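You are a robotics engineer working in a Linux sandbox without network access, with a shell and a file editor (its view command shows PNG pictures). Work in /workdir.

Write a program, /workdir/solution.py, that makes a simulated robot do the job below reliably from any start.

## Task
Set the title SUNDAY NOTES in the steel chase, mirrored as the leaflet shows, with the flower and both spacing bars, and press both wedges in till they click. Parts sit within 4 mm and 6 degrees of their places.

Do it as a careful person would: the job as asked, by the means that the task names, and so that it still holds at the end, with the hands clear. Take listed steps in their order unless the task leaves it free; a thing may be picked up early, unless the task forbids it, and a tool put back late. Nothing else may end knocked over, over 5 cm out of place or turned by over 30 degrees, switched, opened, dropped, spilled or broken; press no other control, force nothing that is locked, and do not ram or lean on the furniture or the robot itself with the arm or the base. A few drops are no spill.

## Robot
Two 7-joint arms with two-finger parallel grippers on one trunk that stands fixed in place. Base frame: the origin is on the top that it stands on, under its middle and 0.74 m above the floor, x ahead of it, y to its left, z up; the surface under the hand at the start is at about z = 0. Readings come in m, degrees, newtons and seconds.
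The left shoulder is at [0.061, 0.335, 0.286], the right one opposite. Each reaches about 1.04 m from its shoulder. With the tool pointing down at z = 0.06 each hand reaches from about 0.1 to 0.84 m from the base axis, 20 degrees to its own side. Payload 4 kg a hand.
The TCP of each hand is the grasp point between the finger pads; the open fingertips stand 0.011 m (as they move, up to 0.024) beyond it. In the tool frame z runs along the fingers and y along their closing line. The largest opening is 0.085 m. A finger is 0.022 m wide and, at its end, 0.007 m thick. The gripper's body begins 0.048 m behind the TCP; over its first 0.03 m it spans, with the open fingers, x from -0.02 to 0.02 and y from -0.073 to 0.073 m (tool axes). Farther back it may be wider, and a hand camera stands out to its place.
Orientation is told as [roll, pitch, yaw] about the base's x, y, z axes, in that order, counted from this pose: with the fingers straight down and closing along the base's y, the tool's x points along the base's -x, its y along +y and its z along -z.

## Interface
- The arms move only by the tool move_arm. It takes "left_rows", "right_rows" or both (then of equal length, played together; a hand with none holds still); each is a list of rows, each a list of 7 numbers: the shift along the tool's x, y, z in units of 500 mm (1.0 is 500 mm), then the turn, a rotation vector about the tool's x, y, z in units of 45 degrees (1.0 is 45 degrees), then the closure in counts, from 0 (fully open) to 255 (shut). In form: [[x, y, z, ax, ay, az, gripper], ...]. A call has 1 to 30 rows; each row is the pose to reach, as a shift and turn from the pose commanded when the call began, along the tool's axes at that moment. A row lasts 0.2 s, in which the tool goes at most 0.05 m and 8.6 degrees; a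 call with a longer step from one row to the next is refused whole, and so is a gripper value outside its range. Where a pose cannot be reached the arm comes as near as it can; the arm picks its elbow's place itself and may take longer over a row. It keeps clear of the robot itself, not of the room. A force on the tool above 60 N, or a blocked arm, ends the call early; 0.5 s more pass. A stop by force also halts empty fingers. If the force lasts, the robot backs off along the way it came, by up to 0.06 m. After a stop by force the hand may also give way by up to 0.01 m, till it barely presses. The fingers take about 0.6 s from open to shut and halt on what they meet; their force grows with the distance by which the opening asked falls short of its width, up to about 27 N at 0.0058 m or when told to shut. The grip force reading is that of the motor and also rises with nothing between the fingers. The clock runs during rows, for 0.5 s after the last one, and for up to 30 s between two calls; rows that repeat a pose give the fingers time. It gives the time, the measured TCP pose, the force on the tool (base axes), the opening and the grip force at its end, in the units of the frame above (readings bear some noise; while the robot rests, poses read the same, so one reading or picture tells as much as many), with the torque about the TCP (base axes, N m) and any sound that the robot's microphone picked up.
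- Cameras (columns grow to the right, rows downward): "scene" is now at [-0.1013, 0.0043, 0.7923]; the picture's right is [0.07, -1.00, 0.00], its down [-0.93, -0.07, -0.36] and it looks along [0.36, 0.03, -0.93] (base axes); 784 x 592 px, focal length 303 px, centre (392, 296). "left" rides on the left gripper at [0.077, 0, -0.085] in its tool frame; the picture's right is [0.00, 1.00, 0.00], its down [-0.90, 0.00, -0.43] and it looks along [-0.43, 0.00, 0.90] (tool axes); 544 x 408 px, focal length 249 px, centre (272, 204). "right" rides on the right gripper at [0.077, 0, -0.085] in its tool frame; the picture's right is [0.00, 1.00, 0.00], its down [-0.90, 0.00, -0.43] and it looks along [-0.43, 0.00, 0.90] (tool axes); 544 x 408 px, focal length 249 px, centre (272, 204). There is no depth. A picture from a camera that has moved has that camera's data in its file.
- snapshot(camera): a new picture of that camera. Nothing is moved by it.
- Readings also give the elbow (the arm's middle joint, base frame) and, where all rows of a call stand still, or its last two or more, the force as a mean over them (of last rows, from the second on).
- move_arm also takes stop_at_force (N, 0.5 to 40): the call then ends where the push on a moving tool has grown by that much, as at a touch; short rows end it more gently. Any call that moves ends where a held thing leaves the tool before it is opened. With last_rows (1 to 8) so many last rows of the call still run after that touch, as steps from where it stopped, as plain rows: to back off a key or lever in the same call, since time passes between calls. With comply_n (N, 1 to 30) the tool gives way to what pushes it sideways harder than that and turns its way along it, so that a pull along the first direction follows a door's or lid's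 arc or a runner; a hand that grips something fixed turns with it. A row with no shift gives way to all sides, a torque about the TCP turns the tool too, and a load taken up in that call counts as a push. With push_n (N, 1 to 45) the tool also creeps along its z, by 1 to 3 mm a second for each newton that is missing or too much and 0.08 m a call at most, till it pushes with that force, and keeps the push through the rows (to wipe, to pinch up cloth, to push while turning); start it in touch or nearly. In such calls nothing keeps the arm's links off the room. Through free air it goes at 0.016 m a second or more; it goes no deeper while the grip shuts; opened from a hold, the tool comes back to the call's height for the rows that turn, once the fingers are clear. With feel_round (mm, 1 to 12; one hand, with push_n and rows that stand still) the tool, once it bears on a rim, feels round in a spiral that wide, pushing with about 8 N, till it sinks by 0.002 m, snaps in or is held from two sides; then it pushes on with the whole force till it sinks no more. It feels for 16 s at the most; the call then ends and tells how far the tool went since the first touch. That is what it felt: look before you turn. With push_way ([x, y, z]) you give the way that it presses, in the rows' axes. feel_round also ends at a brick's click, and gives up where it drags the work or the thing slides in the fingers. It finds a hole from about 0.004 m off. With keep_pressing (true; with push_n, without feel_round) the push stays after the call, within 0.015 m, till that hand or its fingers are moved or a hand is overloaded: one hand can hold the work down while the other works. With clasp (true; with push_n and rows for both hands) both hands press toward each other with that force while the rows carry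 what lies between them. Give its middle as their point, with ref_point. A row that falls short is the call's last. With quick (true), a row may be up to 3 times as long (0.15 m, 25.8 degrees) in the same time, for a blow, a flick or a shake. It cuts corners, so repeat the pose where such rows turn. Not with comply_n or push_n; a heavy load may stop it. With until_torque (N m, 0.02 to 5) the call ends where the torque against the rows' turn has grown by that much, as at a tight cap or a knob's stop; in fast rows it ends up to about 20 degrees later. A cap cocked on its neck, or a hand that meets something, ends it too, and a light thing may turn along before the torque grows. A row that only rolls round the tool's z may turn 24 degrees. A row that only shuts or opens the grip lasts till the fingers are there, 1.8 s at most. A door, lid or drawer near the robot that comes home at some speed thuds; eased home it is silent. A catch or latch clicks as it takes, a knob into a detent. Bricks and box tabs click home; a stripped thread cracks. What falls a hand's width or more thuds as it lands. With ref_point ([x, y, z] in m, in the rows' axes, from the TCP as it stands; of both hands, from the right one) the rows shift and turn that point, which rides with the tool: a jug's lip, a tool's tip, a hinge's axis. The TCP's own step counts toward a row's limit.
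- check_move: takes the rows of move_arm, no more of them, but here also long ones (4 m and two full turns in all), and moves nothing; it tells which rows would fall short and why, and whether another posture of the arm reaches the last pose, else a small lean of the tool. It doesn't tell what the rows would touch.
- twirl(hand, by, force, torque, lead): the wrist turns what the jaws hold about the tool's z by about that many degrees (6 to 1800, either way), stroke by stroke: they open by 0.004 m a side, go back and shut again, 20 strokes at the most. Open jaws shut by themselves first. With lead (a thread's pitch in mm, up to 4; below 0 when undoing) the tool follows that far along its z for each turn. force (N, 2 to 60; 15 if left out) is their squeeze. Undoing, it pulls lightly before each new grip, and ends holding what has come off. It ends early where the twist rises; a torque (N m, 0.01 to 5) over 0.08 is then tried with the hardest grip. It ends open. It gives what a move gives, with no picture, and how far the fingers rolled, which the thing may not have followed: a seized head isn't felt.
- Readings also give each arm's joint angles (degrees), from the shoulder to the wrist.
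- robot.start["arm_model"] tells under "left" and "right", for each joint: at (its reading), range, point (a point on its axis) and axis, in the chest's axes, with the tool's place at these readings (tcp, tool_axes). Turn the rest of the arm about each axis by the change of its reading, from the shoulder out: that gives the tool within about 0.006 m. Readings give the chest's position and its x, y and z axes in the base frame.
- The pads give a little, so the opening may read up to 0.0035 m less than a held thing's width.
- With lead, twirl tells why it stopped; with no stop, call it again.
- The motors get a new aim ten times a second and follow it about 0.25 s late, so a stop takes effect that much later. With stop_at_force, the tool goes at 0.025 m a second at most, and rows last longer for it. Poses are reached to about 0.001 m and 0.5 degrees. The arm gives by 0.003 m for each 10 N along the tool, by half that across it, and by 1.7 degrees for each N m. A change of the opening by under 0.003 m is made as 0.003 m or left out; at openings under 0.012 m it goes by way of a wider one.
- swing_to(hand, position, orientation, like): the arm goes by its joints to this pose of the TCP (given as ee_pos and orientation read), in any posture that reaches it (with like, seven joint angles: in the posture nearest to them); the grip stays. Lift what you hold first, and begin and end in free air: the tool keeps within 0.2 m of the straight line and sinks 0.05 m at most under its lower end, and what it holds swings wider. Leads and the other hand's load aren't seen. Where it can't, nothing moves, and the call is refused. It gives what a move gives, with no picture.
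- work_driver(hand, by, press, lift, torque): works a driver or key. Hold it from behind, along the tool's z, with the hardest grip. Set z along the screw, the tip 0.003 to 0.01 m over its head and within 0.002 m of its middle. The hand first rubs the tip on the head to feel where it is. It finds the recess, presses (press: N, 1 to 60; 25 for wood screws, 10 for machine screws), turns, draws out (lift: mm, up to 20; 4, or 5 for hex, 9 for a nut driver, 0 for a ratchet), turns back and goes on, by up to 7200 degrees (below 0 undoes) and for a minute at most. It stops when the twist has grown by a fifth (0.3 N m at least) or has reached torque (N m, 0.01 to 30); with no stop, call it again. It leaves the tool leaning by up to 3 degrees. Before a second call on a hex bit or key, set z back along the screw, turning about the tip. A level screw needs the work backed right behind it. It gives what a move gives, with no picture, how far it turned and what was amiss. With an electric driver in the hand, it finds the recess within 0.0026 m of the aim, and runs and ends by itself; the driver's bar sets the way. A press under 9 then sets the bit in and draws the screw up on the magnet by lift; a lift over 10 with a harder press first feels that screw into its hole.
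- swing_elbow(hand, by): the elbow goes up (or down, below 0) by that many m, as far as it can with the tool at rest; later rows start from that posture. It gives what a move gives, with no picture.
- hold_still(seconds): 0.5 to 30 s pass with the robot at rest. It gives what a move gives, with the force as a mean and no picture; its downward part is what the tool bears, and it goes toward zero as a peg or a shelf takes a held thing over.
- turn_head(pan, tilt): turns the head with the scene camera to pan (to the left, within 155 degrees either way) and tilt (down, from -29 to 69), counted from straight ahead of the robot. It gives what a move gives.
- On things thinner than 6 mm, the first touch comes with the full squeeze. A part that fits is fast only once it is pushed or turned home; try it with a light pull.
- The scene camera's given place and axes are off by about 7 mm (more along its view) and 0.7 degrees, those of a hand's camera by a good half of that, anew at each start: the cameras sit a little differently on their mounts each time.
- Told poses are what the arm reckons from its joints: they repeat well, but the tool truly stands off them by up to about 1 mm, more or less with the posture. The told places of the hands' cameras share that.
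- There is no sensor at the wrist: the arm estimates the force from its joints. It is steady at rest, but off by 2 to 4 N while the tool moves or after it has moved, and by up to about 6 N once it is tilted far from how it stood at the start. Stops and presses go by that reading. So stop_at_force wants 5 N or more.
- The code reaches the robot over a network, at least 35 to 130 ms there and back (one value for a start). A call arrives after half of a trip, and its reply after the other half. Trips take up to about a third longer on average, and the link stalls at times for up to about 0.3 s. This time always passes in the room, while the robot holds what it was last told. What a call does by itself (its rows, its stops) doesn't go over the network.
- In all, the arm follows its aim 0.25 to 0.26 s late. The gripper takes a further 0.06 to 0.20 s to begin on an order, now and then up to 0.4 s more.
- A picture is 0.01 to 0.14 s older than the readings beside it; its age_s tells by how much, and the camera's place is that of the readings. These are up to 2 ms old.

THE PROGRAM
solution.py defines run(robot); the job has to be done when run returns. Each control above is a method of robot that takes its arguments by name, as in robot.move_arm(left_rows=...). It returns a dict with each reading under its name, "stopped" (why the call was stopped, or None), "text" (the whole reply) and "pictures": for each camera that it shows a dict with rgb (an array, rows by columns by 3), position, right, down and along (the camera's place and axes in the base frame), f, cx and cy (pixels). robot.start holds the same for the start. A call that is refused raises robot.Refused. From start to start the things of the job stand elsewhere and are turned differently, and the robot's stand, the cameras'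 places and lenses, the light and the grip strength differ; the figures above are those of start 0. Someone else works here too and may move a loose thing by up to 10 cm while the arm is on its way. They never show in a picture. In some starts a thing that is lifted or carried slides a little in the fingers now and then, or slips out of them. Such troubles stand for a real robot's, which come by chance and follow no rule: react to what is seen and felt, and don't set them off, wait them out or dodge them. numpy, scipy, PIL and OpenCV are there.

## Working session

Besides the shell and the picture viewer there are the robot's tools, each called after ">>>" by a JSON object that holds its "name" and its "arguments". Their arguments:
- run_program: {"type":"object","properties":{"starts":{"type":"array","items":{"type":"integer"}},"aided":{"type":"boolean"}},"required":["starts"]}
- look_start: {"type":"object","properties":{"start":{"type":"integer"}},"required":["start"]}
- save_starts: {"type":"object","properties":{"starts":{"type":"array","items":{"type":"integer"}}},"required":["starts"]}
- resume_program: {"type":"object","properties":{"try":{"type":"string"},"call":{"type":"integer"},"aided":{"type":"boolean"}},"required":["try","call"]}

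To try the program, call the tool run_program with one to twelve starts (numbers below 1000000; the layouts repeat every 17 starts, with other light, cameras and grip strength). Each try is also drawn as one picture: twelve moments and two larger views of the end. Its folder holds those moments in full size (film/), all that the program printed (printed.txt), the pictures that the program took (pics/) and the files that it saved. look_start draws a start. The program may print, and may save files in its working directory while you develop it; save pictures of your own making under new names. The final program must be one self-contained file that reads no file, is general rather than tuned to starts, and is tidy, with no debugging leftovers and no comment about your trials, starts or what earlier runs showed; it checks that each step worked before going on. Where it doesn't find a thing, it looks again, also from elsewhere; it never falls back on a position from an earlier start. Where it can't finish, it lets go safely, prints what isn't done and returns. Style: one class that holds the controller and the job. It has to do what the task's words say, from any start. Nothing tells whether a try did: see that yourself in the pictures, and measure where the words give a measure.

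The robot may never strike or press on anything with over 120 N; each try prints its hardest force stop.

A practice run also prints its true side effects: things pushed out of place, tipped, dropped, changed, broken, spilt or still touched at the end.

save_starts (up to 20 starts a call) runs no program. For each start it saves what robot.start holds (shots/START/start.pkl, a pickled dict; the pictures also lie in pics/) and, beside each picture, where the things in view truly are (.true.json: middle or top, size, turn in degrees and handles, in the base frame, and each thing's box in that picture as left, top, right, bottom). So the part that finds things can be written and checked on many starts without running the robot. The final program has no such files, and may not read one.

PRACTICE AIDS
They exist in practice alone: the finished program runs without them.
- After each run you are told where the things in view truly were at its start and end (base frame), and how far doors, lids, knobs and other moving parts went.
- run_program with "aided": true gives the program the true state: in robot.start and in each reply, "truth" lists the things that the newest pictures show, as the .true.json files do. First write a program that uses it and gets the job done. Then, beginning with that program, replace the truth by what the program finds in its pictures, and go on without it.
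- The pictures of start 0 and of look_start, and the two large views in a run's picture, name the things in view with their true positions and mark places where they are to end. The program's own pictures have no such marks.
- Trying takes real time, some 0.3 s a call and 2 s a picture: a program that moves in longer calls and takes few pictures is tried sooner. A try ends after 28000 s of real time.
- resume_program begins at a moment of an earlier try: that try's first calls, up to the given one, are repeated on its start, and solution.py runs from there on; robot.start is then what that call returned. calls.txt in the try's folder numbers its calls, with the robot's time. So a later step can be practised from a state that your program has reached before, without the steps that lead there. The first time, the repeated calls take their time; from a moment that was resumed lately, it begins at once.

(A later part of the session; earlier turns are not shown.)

View /workdir/dev/m1.png

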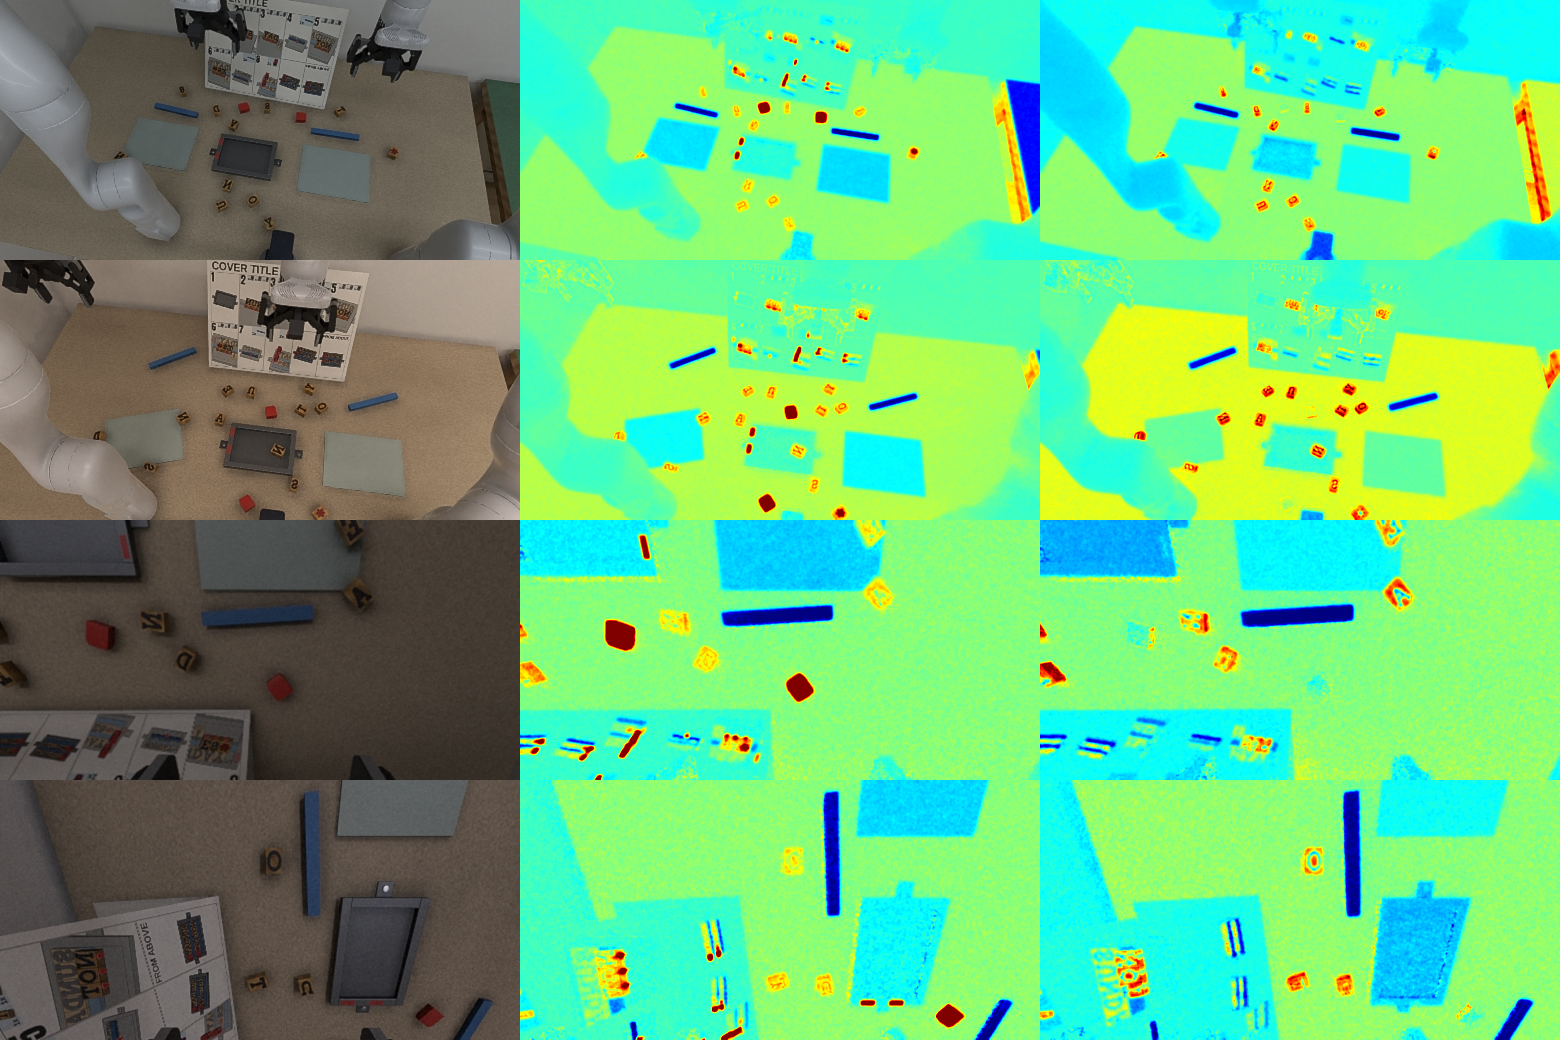

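```bash
cd /workdir; ls -R dev | head -50; cat dev/base.py; cat dev/kin1.py; cat solution.py | tail -40
```

```text
dev:
base.py
chasefit.pkl
fitchase.py
fitgrip.py
grip.pkl
kin0.py
kin1.py
m1.png
m2.png
m3.png
mont.py
scenes0.png
scenes1.png
scenes2.png
v2.py
view.py
import numpy as np, cv2, os, pickle, time
from scipy.spatial.transform import Rotation as Rot
R0=np.diag([-1.,1,-1])
def rpy(o): return Rot.from_euler('xyz',o,degrees=True).as_matrix()@R0
def to_rpy(R): return Rot.from_matrix(R@R0).as_euler('xyz',degrees=True)
class B:
    def __init__(s,robot):
        s.r=robot; s.st=robot.start; s.grip={'left':0,'right':0}
    def pose(s,h): return np.array(s.st[h+'_ee_pos']), rpy(s.st[h+'_orientation'])
    def rows(s,h,p,R,g,step=0.045,ang=8.0):
        p0,Ra=s.pose(h)
        d=Ra.T@(np.array(p)-p0); rv=Rot.from_matrix(Ra.T@R).as_rotvec(degrees=True)
        n=int(max(1,np.ceil(np.linalg.norm(d)/step),np.ceil(np.linalg.norm(rv)/ang)))
        return [list(map(float,list(d*(i+1)/n/0.5)+list(rv*(i+1)/n/45)))+[g] for i in range(n)]
    def go(s,h,p,R=None,g=None,step=0.045,hold=0,**kw):
        if R is None: R=s.pose(h)[1]
        if g is None: g=s.grip[h]
        s.grip[h]=g
        while True:
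            rows=s.rows(h,p,R,g,step)
            last=len(rows)+hold<=30
            if last: rows=rows+[rows[-1]]*hold
            s.st=s.r.move_arm(**{h+'_rows':rows[:30]},**kw)
            if s.st['stopped']: print('STOP',s.st['stopped'])
            if last or s.st['stopped']: break
        return s.st
    def snap(s,c):
        r=s.r.snapshot(camera=c); return r['pictures'][c]
import pickle, numpy as np
from scipy.spatial.transform import Rotation as Rot
np.set_printoptions(suppress=True,linewidth=170)
d=pickle.load(open(f'shots/10/start.pkl','rb'))
L=pickle.load(open('runs/004_start10/log.pkl','rb'))
ch=np.array(d['chest position'])
def fk(m,q):
    R=np.eye(3); t=np.zeros(3); P=[];A=[]
    for p,a,q0,qi in zip(m['point'],m['axis'],m['at'],q):
        p=np.array(p);a=np.array(a)/np.linalg.norm(a)
        P.append(R@p+t);A.append(R@a)
        Rj=Rot.from_rotvec(a*(qi-q0),degrees=True).as_matrix()
        t=t+R@(p-Rj@p); R=R@Rj
    return R@np.array(m['tcp'])+t+ch, R@np.array(m['tool_axes']).T, np.array(P)+ch,np.array(A)
def track(m,q,p1,R1,W=np.ones(7),n=40):
    q=np.array(q,float); p0,R0,_,_=fk(m,q); rv=Rot.from_matrix(R0.T@R1).as_rotvec()
    for i in range(1,n+3):
        s=min(1,i/n); pt=p0+(p1-p0)*s; Rt=R0@Rot.from_rotvec(rv*s).as_matrix()
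        p,R,P,A=fk(m,q); e=np.r_[pt-p,Rot.from_matrix(Rt@R.T).as_rotvec()]
        J=np.r_[np.cross(A,p-P).T,A.T]
        q+=np.degrees(W*(np.linalg.pinv(J*W)@e))
    return q
LL=[l for l in L if 'q' in l]
for a,b in zip(LL[:-1],LL[1:]):
    if a['h']!=b['h']: continue
    m=d['arm_model'][a['h']]
    p,R,P,A=fk(m,b['q'])
    q=track(m,a['q'],*b['pose'])
    print(b['h'],np.round((p-b['pose'][0])*1000,1),np.array(b['q']),np.round(q-b['q'],1), np.round(P[3],2))
            s.st=s.r.move_arm(**{h+'_rows':rows[:30]},**kw)
            if s.st['stopped']: print('STOP',s.st['stopped'])
            if last or s.st['stopped']: break
        return s.st
    def snap(s,c):
        r=s.r.snapshot(camera=c); return r['pictures'][c]
def run(robot):
    b=B(robot); log=[]
    def sw(h,p,o,like=None):
        t=b.st['time_s']; q0=np.array(b.st[h+'_joint angles'])
        try:
            kw={} if like is None else dict(like=like)
            b.st=robot.swing_to(hand=h,position=p,orientation=o,**kw)
            print(h,'dt %.2f'%(b.st['time_s']-t),'dq',np.round(b.st[h+'_joint angles']-q0),b.st[h+'_joint angles'],np.round(np.array(b.st[h+'_ee_pos'])-p,4),b.st[h+'_orientation'],b.st['stopped'])
        except robot.Refused as e: print('refused',e)
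    sw('left',[0.4,0.15,0.3],[0,0,0],[28,20,0,90,0,70,62])
    print(b.st['text'][:200])
    sw('right',[0.4,-0.33,0.3],[0,0,0],[0,20,0,90,0,70,90])
    sw('right',[0.4,-0.33,0.3],[0,0,-170],[0,20,0,90,0,70,-80])
    sw('right',[0.4,-0.33,0.3],[0,0,-240],[0,20,0,90,0,70,-150])
    sw('right',[0.4,-0.33,0.3],[0,0,60],[0,20,0,90,0,70,150])
    sw('right',[0.4,-0.33,0.3],[0,0,0],[-40,40,-70,90,40,70,130])
    sw('right',[0.4,-0.08,0.27],[0,-62,90],[-40,40,-70,90,40,70,130])
    log.append(dict(pic=b.snap('right'),st=dict(b.st)))
    b.go('left',[0.4,0.15,0.3],rpy([0,0,0]),g=150,hold=3); sw('left',[0.4,0.15,0.3],[0,0,90]); log.append(dict(pic=b.snap('right'),st=dict(b.st)))
    sw('left',[0.3,0.45,0.45],[0,0,0])
    sw('right',[0.35,-0.2,0.25],[0,-50,150])
    log.append(dict(pic=b.snap('right'),st=dict(b.st)))
    sw('right',[0.25,-0.25,0.15],[0,-50,130])
    log.append(dict(pic=b.snap('right'),st=dict(b.st)))
    sw('right',[0.3,-0.1,0.15],[0,0,0],[44,20,0,110,0,50,46])
    r=robot.check_move(right_rows=[[0.1*i,0.03*i,0,0,0,0,0] for i in range(1,7)]); print(r.keys(),r['text'])
    r=robot.check_move(right_rows=[[0.1*i,-0.1*i,0,0,0,0,0] for i in range(1,7)]); print(r['text'])
    p0=np.array([0.3,-0.1,0.15])
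    rng=np.random.default_rng(0); c=p0.copy()
    for sc in (0.001,0.001,0.001,0.003,0.003,0.003,0.01,0.01,0.01,0.025,0.025,0.025):
        d=rng.uniform(-1,1,3)*sc; c+=R0@d
        b.st=robot.move_arm(right_rows=[[*(d/0.5),0,0,0,0]]); e1=np.array(b.st['right_ee_pos'])-c
        b.st=robot.hold_still(seconds=0.5); print(sc,np.round(R0@d*1e3,1),np.round(e1*1e3,1),np.round((np.array(b.st['right_ee_pos'])-c)*1e3,1),b.st['right_orientation'],b.st['right_force'])
    pickle.dump(log,open('log.pkl','wb'))
```

```bash
cd /workdir; cat dev/fitchase.py; cat dev/fitgrip.py; ls runs; cat shots/0/pics/000_scene.true.json | head -80
```

```text
import pickle, numpy as np, cv2
from scipy.spatial.transform import Rotation as Rot
from scipy.optimize import least_squares
from scipy.ndimage import map_coordinates
L=pickle.load(open('runs/004_start10/log.pkl','rb'))
V=[l for l in L if l['tag']=='chase']
def cam(l,he):
    p=l['pic']; R=np.array([p['right'],p['down'],p['along']]).T
    u,_,vt=np.linalg.svd(R); R=u@vt
    return p['position']+R@he[:3], R@Rot.from_rotvec(he[3:6]).as_matrix()
names=['x','y','yaw','a','b','ao','bo','H','mx0','mx1','m1a','m1b','m2a','m2b','fl','fr','k']
x0=np.array([0.297,0.005,-np.pi/2+0.0,0.078,0.052,0.092,0.066,0.016,-0.089,-0.081,0.021,0.047,-0.031,-0.005,0,0,0]+[0]*12)
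def edges(x):
    a,b,ao,bo,H,mx0,mx1,m1a,m1b,m2a,m2b=x[3:14]
    E=[]
    for (x0,x1,y0,y1) in ((-a,a,-b,b),(-ao,ao,-bo,bo),(mx0,mx1,m1a,m1b),(mx0,mx1,m2a,m2b)):
        c=[(x0,y0,H),(x1,y0,H),(x1,y1,H),(x0,y1,H)]
        for i in range(4): E.append((c[i],c[(i+1)%4]))
    return np.array(E)
def proj(x,l,P):
    he=x[17:23] if l['h']=='right' else x[23:29]
    c,R=cam(l,he)
    W=P@Rot.from_euler('z',x[2]).as_matrix().T+[x[0],x[1],0]
    Q=(W-c)@R; f=l['pic']['f']*(1+(x[15] if l['h']=='right' else x[14]))
    n=Q[:,:2]/Q[:,2:]
    n=n*(1+x[16]*(n**2).sum(1,keepdims=True))
    return n*f+[l['pic']['cx']-0.5,l['pic']['cy']-0.5]
ei=np.concatenate([[i]*(24 if i<8 else 5) for i in range(16)]); et=np.concatenate([np.linspace(0.06,0.94,24) if i<8 else np.linspace(0.25,0.75,5) for i in range(16)])
def pts(x,dt=0):
    E=edges(x); return E[ei,0]+(E[ei,1]-E[ei,0])*(et+dt)[:,None]
def measure(x,l,rng):
    im=cv2.GaussianBlur(l['pic']['rgb'].astype(np.float32),(0,0),0.6)
    p=proj(x,l,pts(x)); t=proj(x,l,pts(x,0.01))-p; t/=np.linalg.norm(t,axis=1,keepdims=True); n=np.c_[-t[:,1],t[:,0]]
    s=np.arange(-rng-1,rng+1.01,0.25)
    prof=0
    for o in (-1.5,0,1.5):
        q=p[:,None]+n[:,None]*s[None,:,None]+t[:,None]*o
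        prof=prof+np.stack([map_coordinates(im[...,c],[q[...,1],q[...,0]],order=1,mode='nearest') for c in range(3)],-1)/3
    d=prof[:,4:]-prof[:,:-4]; s=s[2:-2]
    g=np.linalg.norm(d,axis=2)
    chroma=np.abs(d[...,0]-d[...,2])*3
    g=np.where((ei>=4)[:,None],chroma+0.3*g,g)
    k=np.clip(g.argmax(1),1,len(s)-2); i=np.arange(len(k))
    den=g[i,k-1]-2*g[i,k]+g[i,k+1]; off=s[k]+0.25*np.clip(0.5*(g[i,k-1]-g[i,k+1])/np.minimum(den,-1e-6),-1,1)
    ok=(g[i,k]>5)&(p[:,0]>3)&(p[:,0]<540)&(p[:,1]>3)&(p[:,1]<404)&((p[:,1]<235)|((abs(p[:,0]-280)<80)&(p[:,1]<330)))
    return p+n*off[:,None],n,ok
x=x0.copy()
def solve(free,rng,fs):
    global x
    M=[measure(x,l,rng) for l in V]
    def res(z):
        y=x.copy(); y[free]=z
        P=pts(y)
        return np.concatenate([((proj(y,l,P)-m[0])*m[1]).sum(1)[m[2]] for l,m in zip(V,M)])
    r=least_squares(res,x[free],loss='cauchy',f_scale=fs,x_scale=0.001)
    x[free]=r.x; print(rng,np.median(abs(r.fun)),len(r.fun))
he=list(range(17,29))
for rng in (14,10,8,6): solve([0,1,2]+he,rng,rng/3)
for rng in (5,4,3,2,2): solve(list(range(14))+he,rng,0.6)
print(dict(zip(names,np.round(x[:17],5)))); print(np.round(x[17:].reshape(2,6),4))
pickle.dump(x,open('dev/chasefit.pkl','wb'))
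ims=[]
for l in V[:6]:
    im=cv2.resize(l['pic']['rgb'][:,:,::-1],None,fx=2,fy=2,interpolation=cv2.INTER_CUBIC)
    im=np.clip(im*1.8,0,255).astype(np.uint8)
    for p in proj(x,l,pts(x)): cv2.circle(im,tuple(np.round(p*2+0.5).astype(int)),1,(0,255,0),-1)
    ims.append(im[150:700,250:850])
cv2.imwrite('dev/m1.png',np.vstack([np.hstack(ims[:3]),np.hstack(ims[3:])]))
for l in V:
    m=measure(x,l,2); r=((proj(x,l,pts(x))-m[0])*m[1]).sum(1)
    print(l['h'],' '.join('%5.2f'%np.median(r[(ei==e)&m[2]]) if ((ei==e)&m[2]).sum()>2 else '  -  ' for e in range(16)))
for rng in (2,2): solve(list(range(17))+he,rng,0.6)
print(dict(zip(names,np.round(x[:17],5)))); print(np.round(x[17:].reshape(2,6),4))
import pickle, numpy as np, cv2
from scipy.spatial.transform import Rotation as Rot
from scipy.optimize import least_squares
from scipy.ndimage import map_coordinates
import scipy.sparse as sp
np.set_printoptions(suppress=True,linewidth=170)
C0=np.array([0.077,0,-0.085]); RC=np.array([[0,1,0],[-0.9028,0,-0.4301],[-0.4301,0,0.9028]]).T
RC/=np.linalg.norm(RC,axis=0)
F=249.1; CC=np.array([271.5,203.5])
def proj(P,he):
    Q=(P-(C0+RC@he[:3]))@(RC@Rot.from_rotvec(he[3:6]).as_matrix())
    return Q[...,:2]/Q[...,2:]*F*(1+(he[6] if len(he)>6 else 0))+CC
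he10=np.array([-0.0034,-0.0018,0,-0.0036,-0.0055,0])
def bp(u,v,ax,val):
    R=RC@Rot.from_rotvec(he10[3:]).as_matrix(); c=C0+RC@he10[:3]
    r=R@np.array([(u-CC[0])/F,(v-CC[1])/F,1]); return c+r*(val-c[ax])/r[ax]
# segments: going from a to b, the dark gripper is on the right-hand side in the picture (u right, v down)
S=[(bp(375,250.2,0,.011),bp(388,250.2,0,.011)),
   (bp(367.2,277,1,.0425),bp(371.6,255,1,.0425)),
   (bp(392,337,1,.0425),bp(369,288,1,.0425)),
   (bp(425,284,0,.007),bp(443,310,0,.007)),
   (bp(322,390.3,0,.018),bp(347,390.3,0,.018)),
   (bp(291,398.8,0,.018),bp(315,391.5,0,.018)),
   (bp(402,403,0,.0),bp(412.5,372,0,.0)),
   (bp(482,335,0,.007),bp(502,341,0,.007)),
   ]
S=np.array(S)
l=(bp(19,349,0,.013),bp(2,370,0,.013)); S=np.concatenate([S,[np.array(l)*[1,-1,1]]])
print(np.round(S.reshape(-1,6)*1000,1))
NS=len(S); T=np.linspace(0.05,0.95,10)
def full(S): return np.concatenate([S,S[:,::-1]*[1,-1,1]])
def pts(S,dt=0):
    E=full(S); return (E[:,None,0]+(E[:,None,1]-E[:,None,0])*(T+dt)[None,:,None]).reshape(-1,3)
def geo(S,he):
    p=proj(pts(S),he); t=proj(pts(S,0.02),he)-p; t/=np.linalg.norm(t,axis=1,keepdims=True)
    return p,t,np.c_[t[:,1],-t[:,0]]
def samp(im,q): return map_coordinates(im,[q[...,1],q[...,0]],order=1,mode='nearest')
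def coarse(g):
    gb=cv2.GaussianBlur(np.log(g+8),(0,0),1.5)
    _,_,n=geo(S,np.zeros(6)); Q=(pts(S)-C0)@RC
    a=np.arange(-0.012,0.0121,0.0012); G=np.stack(np.meshgrid(a,a,a),-1).reshape(-1,3)
    D=Q[None]-G[:,None]; p=D[...,:2]/D[...,2:]*F+CC
    sc=np.clip(samp(gb,p+3*n)-samp(gb,p-3*n),-0.5,0.7).mean(1)
    return np.r_[G[sc.argmax()],0,0,0]
def measure(g,S,he,rng):
    p,t,n=geo(S,he); s=np.arange(-rng-1,rng+1.01,0.25)
    prof=sum(samp(g,p[:,None]+n[:,None]*s[None,:,None]+t[:,None]*o) for o in (-1,0,1))/3
    d=prof[:,4:]-prof[:,:-4]; s=s[2:-2]
    dd=d/(prof[:,:-4]+10)
    k=dd.argmax(1); i=np.arange(len(k))
    for _ in range(6):
        k=np.clip(k,1,len(s)-2); k=k+np.where(d[i,k+1]>d[i,k],1,np.where(d[i,k-1]>d[i,k],-1,0))
    k=np.clip(k,1,len(s)-2)
    den=d[i,k-1]-2*d[i,k]+d[i,k+1]; off=s[k]+0.25*np.clip(0.5*(d[i,k-1]-d[i,k+1])/np.minimum(den,-1e-6),-1,1)
    ok=(d[i,k]>5)&(p[:,0]>3)&(p[:,0]<540)&(p[:,1]<404)
    return p+n*off[:,None],n,ok
if __name__=='__main__':
    G=[];tag=[]
    for s in range(57):
        d=pickle.load(open(f'shots/{s}/start.pkl','rb'))
        for h in ('left','right'):
            G.append(cv2.GaussianBlur(d['pictures'][h]['rgb'].astype(np.float32).mean(2),(0,0),0.6)); tag.append((s,h))
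    HE=np.array([coarse(g) for g in G])
    sig=np.array([.003]*3+[.005]*3)
    S0=S.copy()
    for it,rng in enumerate((7,6,5,4,3,3,2,2,2)):
        M=[measure(g,S,he,rng) for g,he in zip(G,HE)]
        # Gauss-Newton over all
        for inner in range(4):
            rows=[];rhs=[]
            N=len(G); A=np.zeros((NS*6+6*N,)*2); b=np.zeros(NS*6+6*N); allr=[]
            PS=[pts(S+np.eye(NS*6)[j].reshape(S.shape)*1e-6) for j in range(NS*6)]
            for k,(he,m) in enumerate(zip(HE,M)):
                f=lambda P,he:((proj(P,he)-m[0])*m[1]).sum(-1)[...,m[2]]
                P=pts(S); r=f(P,he)
                J=np.c_[((f(np.array(PS),he)-r)/1e-6).T,np.array([(f(P,he+np.eye(6)[j]*1e-6)-r)/1e-6 for j in range(6)]).T]
                c=max(0.25,rng/6 if it<6 else 0); w=1/(1+(r/c)**2)/0.3**2
                idx=np.r_[np.arange(NS*6),NS*6+6*k+np.arange(6)]
                A[np.ix_(idx,idx)]+=J.T@(J*w[:,None]); b[idx]-=J.T@(w*r); allr.append(r)
            i=NS*6+np.arange(6*N); A[i,i]+=np.tile(1/sig**2,N); b[i]-=(HE/sig**2).ravel()
            for j in range(NS):
                dvec=S0[j,1]-S0[j,0]; dvec/=np.linalg.norm(dvec)
                for e in range(2):
                    i=j*6+e*3+np.arange(3); ray=S0[j,e]-C0; ray/=np.linalg.norm(ray)
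                    tt=dvec-ray*(dvec@ray); tt/=np.linalg.norm(tt)
                    W=np.outer(tt,tt)/0.0001**2+np.eye(3)/0.01**2
                    if j in (1,2): W[1,1]+=1/0.00001**2
                    A[np.ix_(i,i)]+=W; b[i]-=W@(S[j,e]-S0[j,e])
            dx=np.linalg.solve(A,b); S=S+dx[:NS*6].reshape(S.shape); HE=HE+dx[NS*6:].reshape(-1,6)
        print(rng,np.median(np.abs(np.concatenate(allr))),np.mean([len(r) for r in allr]))
    print(np.round(S.reshape(-1,6)*1000,2))
    print('mean',HE.mean(0)*1000,'std',HE.std(0)*1000,'max',abs(HE).max(0)*1000)
    for k in (20,21): print(tag[k],np.round(HE[k]*1000,1))
    print(np.round([np.median(abs(r)) for r in allr],2)); print([int((abs(r)<0.5).sum()) for r in allr])
    pickle.dump((S,HE,tag),open('dev/grip.pkl','wb'))
002_start1
003_start16
004_start10
007_start10
{"time_s": 0.0, "things": [{"name": "letter s block", "centre": [0.333, -0.353, 0.009], "size": [0.019, 0.032, 0.023], "yaw": 76.0, "tilt": 90, "foot_top_z": [0.0, 0.019], "box": [525, 254, 537, 268]}, {"name": "letter u block", "centre": [0.505, 0.194, 0.012], "size": [0.023, 0.032, 0.023], "yaw": -69.0, "tilt": 0, "foot_top_z": [0.0, 0.023], "box": [347, 192, 357, 206]}, {"name": "letter n block", "centre": [0.365, -0.081, 0.012], "size": [0.025, 0.032, 0.023], "yaw": -123.0, "tilt": 0, "foot_top_z": [0.0, 0.023], "box": [431, 237, 445, 252]}, {"name": "letter d block", "centre": [0.448, 0.206, 0.012], "size": [0.022, 0.032, 0.023], "yaw": 96.0, "tilt": 0, "foot_top_z": [0.0, 0.023], "box": [341, 208, 350, 220]}, {"name": "letter a block", "centre": [0.17, 0.143, 0.012], "size": [0.023, 0.032, 0.023], "yaw": -103.0, "tilt": 0, "foot_top_z": [0.0, 0.023], "box": [348, 292, 360, 307]}, {"name": "letter y block", "centre": [0.49, -0.057, 0.012], "size": [0.023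, 0.032, 0.023], "yaw": -158.0, "tilt": 0, "foot_top_z": [0.0, 0.023], "box": [425, 203, 438, 215]}, {"name": "spacing bar", "centre": [0.291, 0.188, 0.007], "size": [0.153, 0.018, 0.014], "yaw": -163.0, "tilt": 0, "foot_top_z": [0.0, 0.014], "box": [337, 236, 352, 285]}, {"name": "letter n block", "centre": [0.512, 0.429, 0.012], "size": [0.025, 0.032, 0.023], "yaw": 119.0, "tilt": 0, "foot_top_z": [0.0, 0.023], "box": [273, 185, 285, 199]}, {"name": "letter o block", "centre": [0.115, -0.162, 0.012], "size": [0.023, 0.032, 0.023], "yaw": 104.0, "tilt": 0, "foot_top_z": [0.0, 0.023], "box": [459, 321, 472, 335]}, {"name": "letter t block", "centre": [0.336, -0.196, 0.017], "size": [0.022, 0.032, 0.023], "yaw": 7.0, "tilt": 0, "foot_top_z": [0.005, 0.028], "box": [470, 250, 484, 260]}, {"name": "letter e block", "centre": [0.468, 0.356, 0.012], "size": [0.02, 0.032, 0.023], "yaw": 88.0, "tilt": 0, "foot_top_z": [0.0, 0.023], "box": [294, 199, 304, 212]}, {"name": "letter s block", "centre": [0.331, 0.351, 0.017], "size": [0.019, 0.032, 0.023], "yaw": -56.0, "tilt": 0, "foot_top_z": [0.005, 0.028], "box": [285, 235, 297, 249]}, {"name": "flower block", "centre": [0.256, -0.306, 0.017], "size": [0.026, 0.032, 0.023], "yaw": 19.0, "tilt": 0, "foot_top_z": [0.005, 0.028], "box": [509, 276, 526, 290]}, {"name": "spacing bar", "centre": [0.474, -0.215, 0.007], "size": [0.153, 0.018, 0.014], "yaw": 132.0, "tilt": 0, "foot_top_z": [0.0, 0.014], "box": [462, 202, 503, 233]}, {"name": "locking wedge", "centre": [0.188, 0.016, 0.009], "size": [0.018, 0.03, 0.034], "yaw": -130.0, "tilt": 90, "foot_top_z": [0.0, 0.018], "box": [392, 289, 408, 305]}, {"name": "locking wedge", "centre": [0.517, 0.294, 0.009], "size": [0.018, 0.03, 0.034], "yaw": 154.0, "tilt": 90, "foot_top_z": [0.0, 0.018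], "box": [315, 187, 329, 201]}]}
```

View /workdir/start0/pics/000_scene.png

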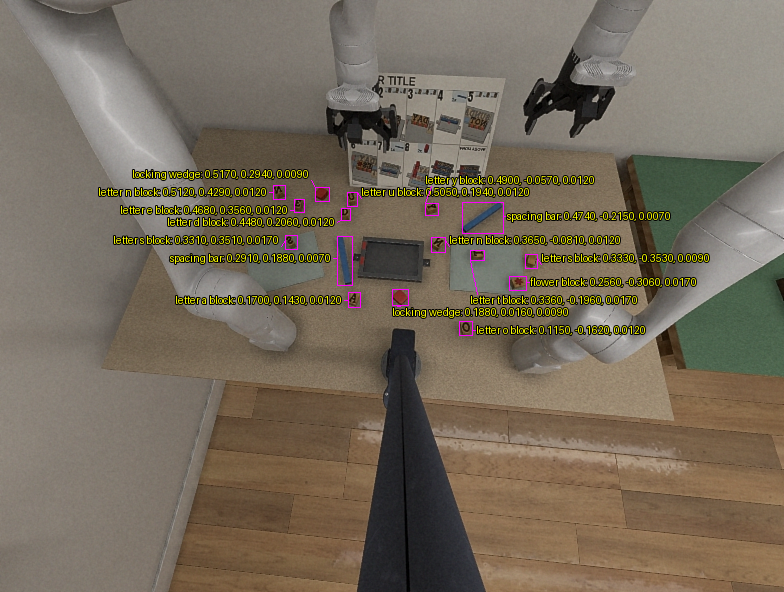

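```bash
cd /workdir; ls runs/003_start16/pics runs/004_start10/pics | head -150 | tr '\n' ' '; cat dev/mont.py; python -c "
import pickle
d=pickle.load(open('shots/0/start.pkl','rb'))
print(d.keys()); print(d['arm_model']); print(d['text'])
"
```

```text
runs/003_start16/pics: 000_left.json 000_left.png 000_right.json 000_right.png 000_scene.json 000_scene.png 003_right.json 003_right.png 005_right.json 005_right.png 008_right.json 008_right.png 010_right.json 010_right.png 012_right.json 012_right.png 014_right.json 014_right.png 017_right.json 017_right.png 019_right.json 019_right.png 022_right.json 022_right.png 024_right.json 024_right.png 027_right.json 027_right.png 030_right.json 030_right.png 032_right.json 032_right.png 035_right.json 035_right.png  runs/004_start10/pics: 000_left.json 000_left.png 000_right.json 000_right.png 000_scene.json 000_scene.png 005_right.json 005_right.png 007_right.json 007_right.png 009_right.json 009_right.png 012_right.json 012_right.png 014_right.json 014_right.png 016_right.json 016_right.png 019_right.json 019_right.png 021_right.json 021_right.png 023_right.json 023_right.png 026_right.json 026_right.png 028_right.json 028_right.png 031_right.json 031_right.png 033_right.json 033_right.png 035_right.json 035_right.png 038_right.json 038_right.png 040_right.json 040_right.png 042_right.json 042_right.png 045_right.json 045_right.png 047_right.json 047_right.png 049_right.json 049_right.png 052_right.json 052_right.png 054_right.json 054_right.png 056_right.json 056_right.png 059_right.json 059_right.png 061_right.json 061_right.png 064_right.json 064_right.png 066_right.json 066_right.png 068_right.json 068_right.png 071_right.json 071_right.png 073_right.json 073_right.png 075_right.json 075_right.png 078_right.json 078_right.png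 080_right.json 080_right.png 082_right.json 082_right.png 085_right.json 085_right.png 087_right.json 087_right.png 091_left.json 091_left.png 093_left.json 093_left.png 095_left.json 095_left.png 098_left.json 098_left.png 100_left.json 100_left.png 102_left.json 102_left.png 105_left.json 105_left.png 107_left.json 107_left.png 109_left.json 109_left.png 112_left.json 112_left.png 114_left.json 114_left.png 116_left.json 116_left.png 121_left.json 121_left.png 123_left.json 123_left.png import sys, numpy as np, cv2
# mont.py out cols scale rot files...
out=sys.argv[1]; cols=int(sys.argv[2]); sc=float(sys.argv[3]); rot=int(sys.argv[4])
ims=[]
for f in sys.argv[5:]:
    im=cv2.imread(f)
    if rot: im=im[::-1,::-1].copy()
    im=cv2.resize(im,None,fx=sc,fy=sc,interpolation=cv2.INTER_CUBIC if sc>1 else cv2.INTER_AREA)
    cv2.putText(im,f.split('/')[-1],(3,14),0,0.45,(0,255,255),1)
    ims.append(im)
H=max(i.shape[0] for i in ims); W=max(i.shape[1] for i in ims)
ims=[cv2.copyMakeBorder(i,0,H-i.shape[0],0,W-i.shape[1],0) for i in ims]
while len(ims)%cols: ims.append(np.zeros_like(ims[0]))
cv2.imwrite(out,np.vstack([np.hstack(ims[i:i+cols]) for i in range(0,len(ims),cols)]))
dict_keys(['stopped', 'text', 'time_s', 'left_ee_pos', 'left_orientation', 'left_force', 'left_torque', 'left_grip_width', 'left_gripper_force', 'left_joint angles', 'left_elbow', 'right_ee_pos', 'right_orientation', 'right_force', 'right_torque', 'right_grip_width', 'right_gripper_force', 'right_joint angles', 'right_elbow', 'chest position', 'chest axes', 'head pan, tilt', 'pictures', 'arm_model'])
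{'left': {'at': [7.04, 22.0, -30.67, 87.84, 11.6, 73.31, 140.82], 'range': [[-175.0, 175.0], [-126.0, 126.0], [-175.0, 175.0], [2.0, 145.0], [-175.0, 175.0], [-117.0, 117.0], [-175.0, 175.0]], 'point': [[0.06, 0.33, -0.1283], [0.0607, 0.3353, 0.0], [0.1397, 0.332, 0.1951], [0.2142, 0.3173, 0.3914], [0.3653, 0.1861, 0.3328], [0.4439, 0.1218, 0.3024], [0.444, 0.1219, 0.1349]], 'axis': [[0.0, 0.0, -1.0], [0.1225, 0.9925, 0.0], [0.3718, -0.0459, 0.9272], [0.5747, 0.7957, -0.1911], [0.7425, -0.6052, -0.287], [0.6322, 0.7748, 0.0017], [0.0012, 0.0012, -1.0]], 'slides': [False, False, False, False, False, False, False], 'tcp': [0.4441, 0.122, -0.0071], 'tool_axes': [[-1.0, 0.0005, -0.0012], [0.0005, 1.0, 0.0012], [0.0012, 0.0012, -1.0]]}, 'right': {'at': [-38.17, 33.3, -78.67, 84.72, 32.56, 88.27, 140.48], 'range': [[-175.0, 175.0], [-126.0, 126.0], [-175.0, 175.0], [2.0, 145.0], [-175.0, 175.0], [-117.0, 117.0], [-175.0, 175.0]], 'point': [[0.06, -0.33, -0.1283], [0.0567, -0.3342, 0.0], [0.1435, -0.4106, 0.1759], [0.231, -0.4778, 0.3551], [0.3885, -0.3411, 0.3522], [0.4702, -0.2737, 0.349], [0.47, -0.2736, 0.1815]], 'axis': [[0.0, 0.0, 1.0], [0.618, 0.7862, 0.0], [-0.4316, 0.3393, -0.8358], [-0.5229, 0.6609, 0.5383], [-0.7717, -0.6353, 0.0305], [-0.6356, 0.772, 0.0004], [0.0005, -0.0002, 1.0]], 'slides': [False, False, False, False, False, False, False], 'tcp': [0.4699, -0.2735, 0.0395], 'tool_axes': [[-1.0, 0.0011, 0.0005], [0.0011, 1.0, 0.0002], [-0.0005, 0.0002, -1.0]]}}
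time_s: 0.0
left_ee_pos: [0.4441, 0.1223, 0.2786]
left_orientation: [0.1, -0.1, 0.0]
left_force: [0.0, 0.0, 0.0]
left_torque: [0.0, 0.0, 0.0]
left_grip_width: 0.0853
left_gripper_force: 0.1
left_joint angles: [7.0, 22.0, -30.7, 87.8, 11.6, 73.3, 140.8]
left_elbow: [0.2139, 0.3169, 0.6769]
right_ee_pos: [0.4701, -0.2733, 0.3254]
right_orientation: [0.0, 0.0, 0.0]
right_force: [0.0, 0.0, 0.0]
right_torque: [0.0, 0.0, 0.0]
right_grip_width: 0.0853
right_gripper_force: 0.1
right_joint angles: [-38.2, 33.3, -78.7, 84.7, 32.6, 88.3, 140.5]
right_elbow: [0.231, -0.478, 0.6408]
chest position: [-0.0001, -0.0001, 0.2858]
chest axes: [[1.0, 0.0004, 0.0], [-0.0004, 1.0, 0.0], [0.0, 0.0, 1.0]]
head pan, tilt: [4.2, 68.8]
```

```bash
cd /workdir; python dev/mont.py dev/m1.png 4 0.7 0 runs/003_start16/pics/0{03,05,08,10,12,14,17,19,22,24,27,30}_right.png; python dev/mont.py dev/m2.png 4 0.7 0 runs/004_start10/pics/0{05,12,31,35,40,45,49,54,59,64,68,73}_right.png
```

```text
(no output)
```

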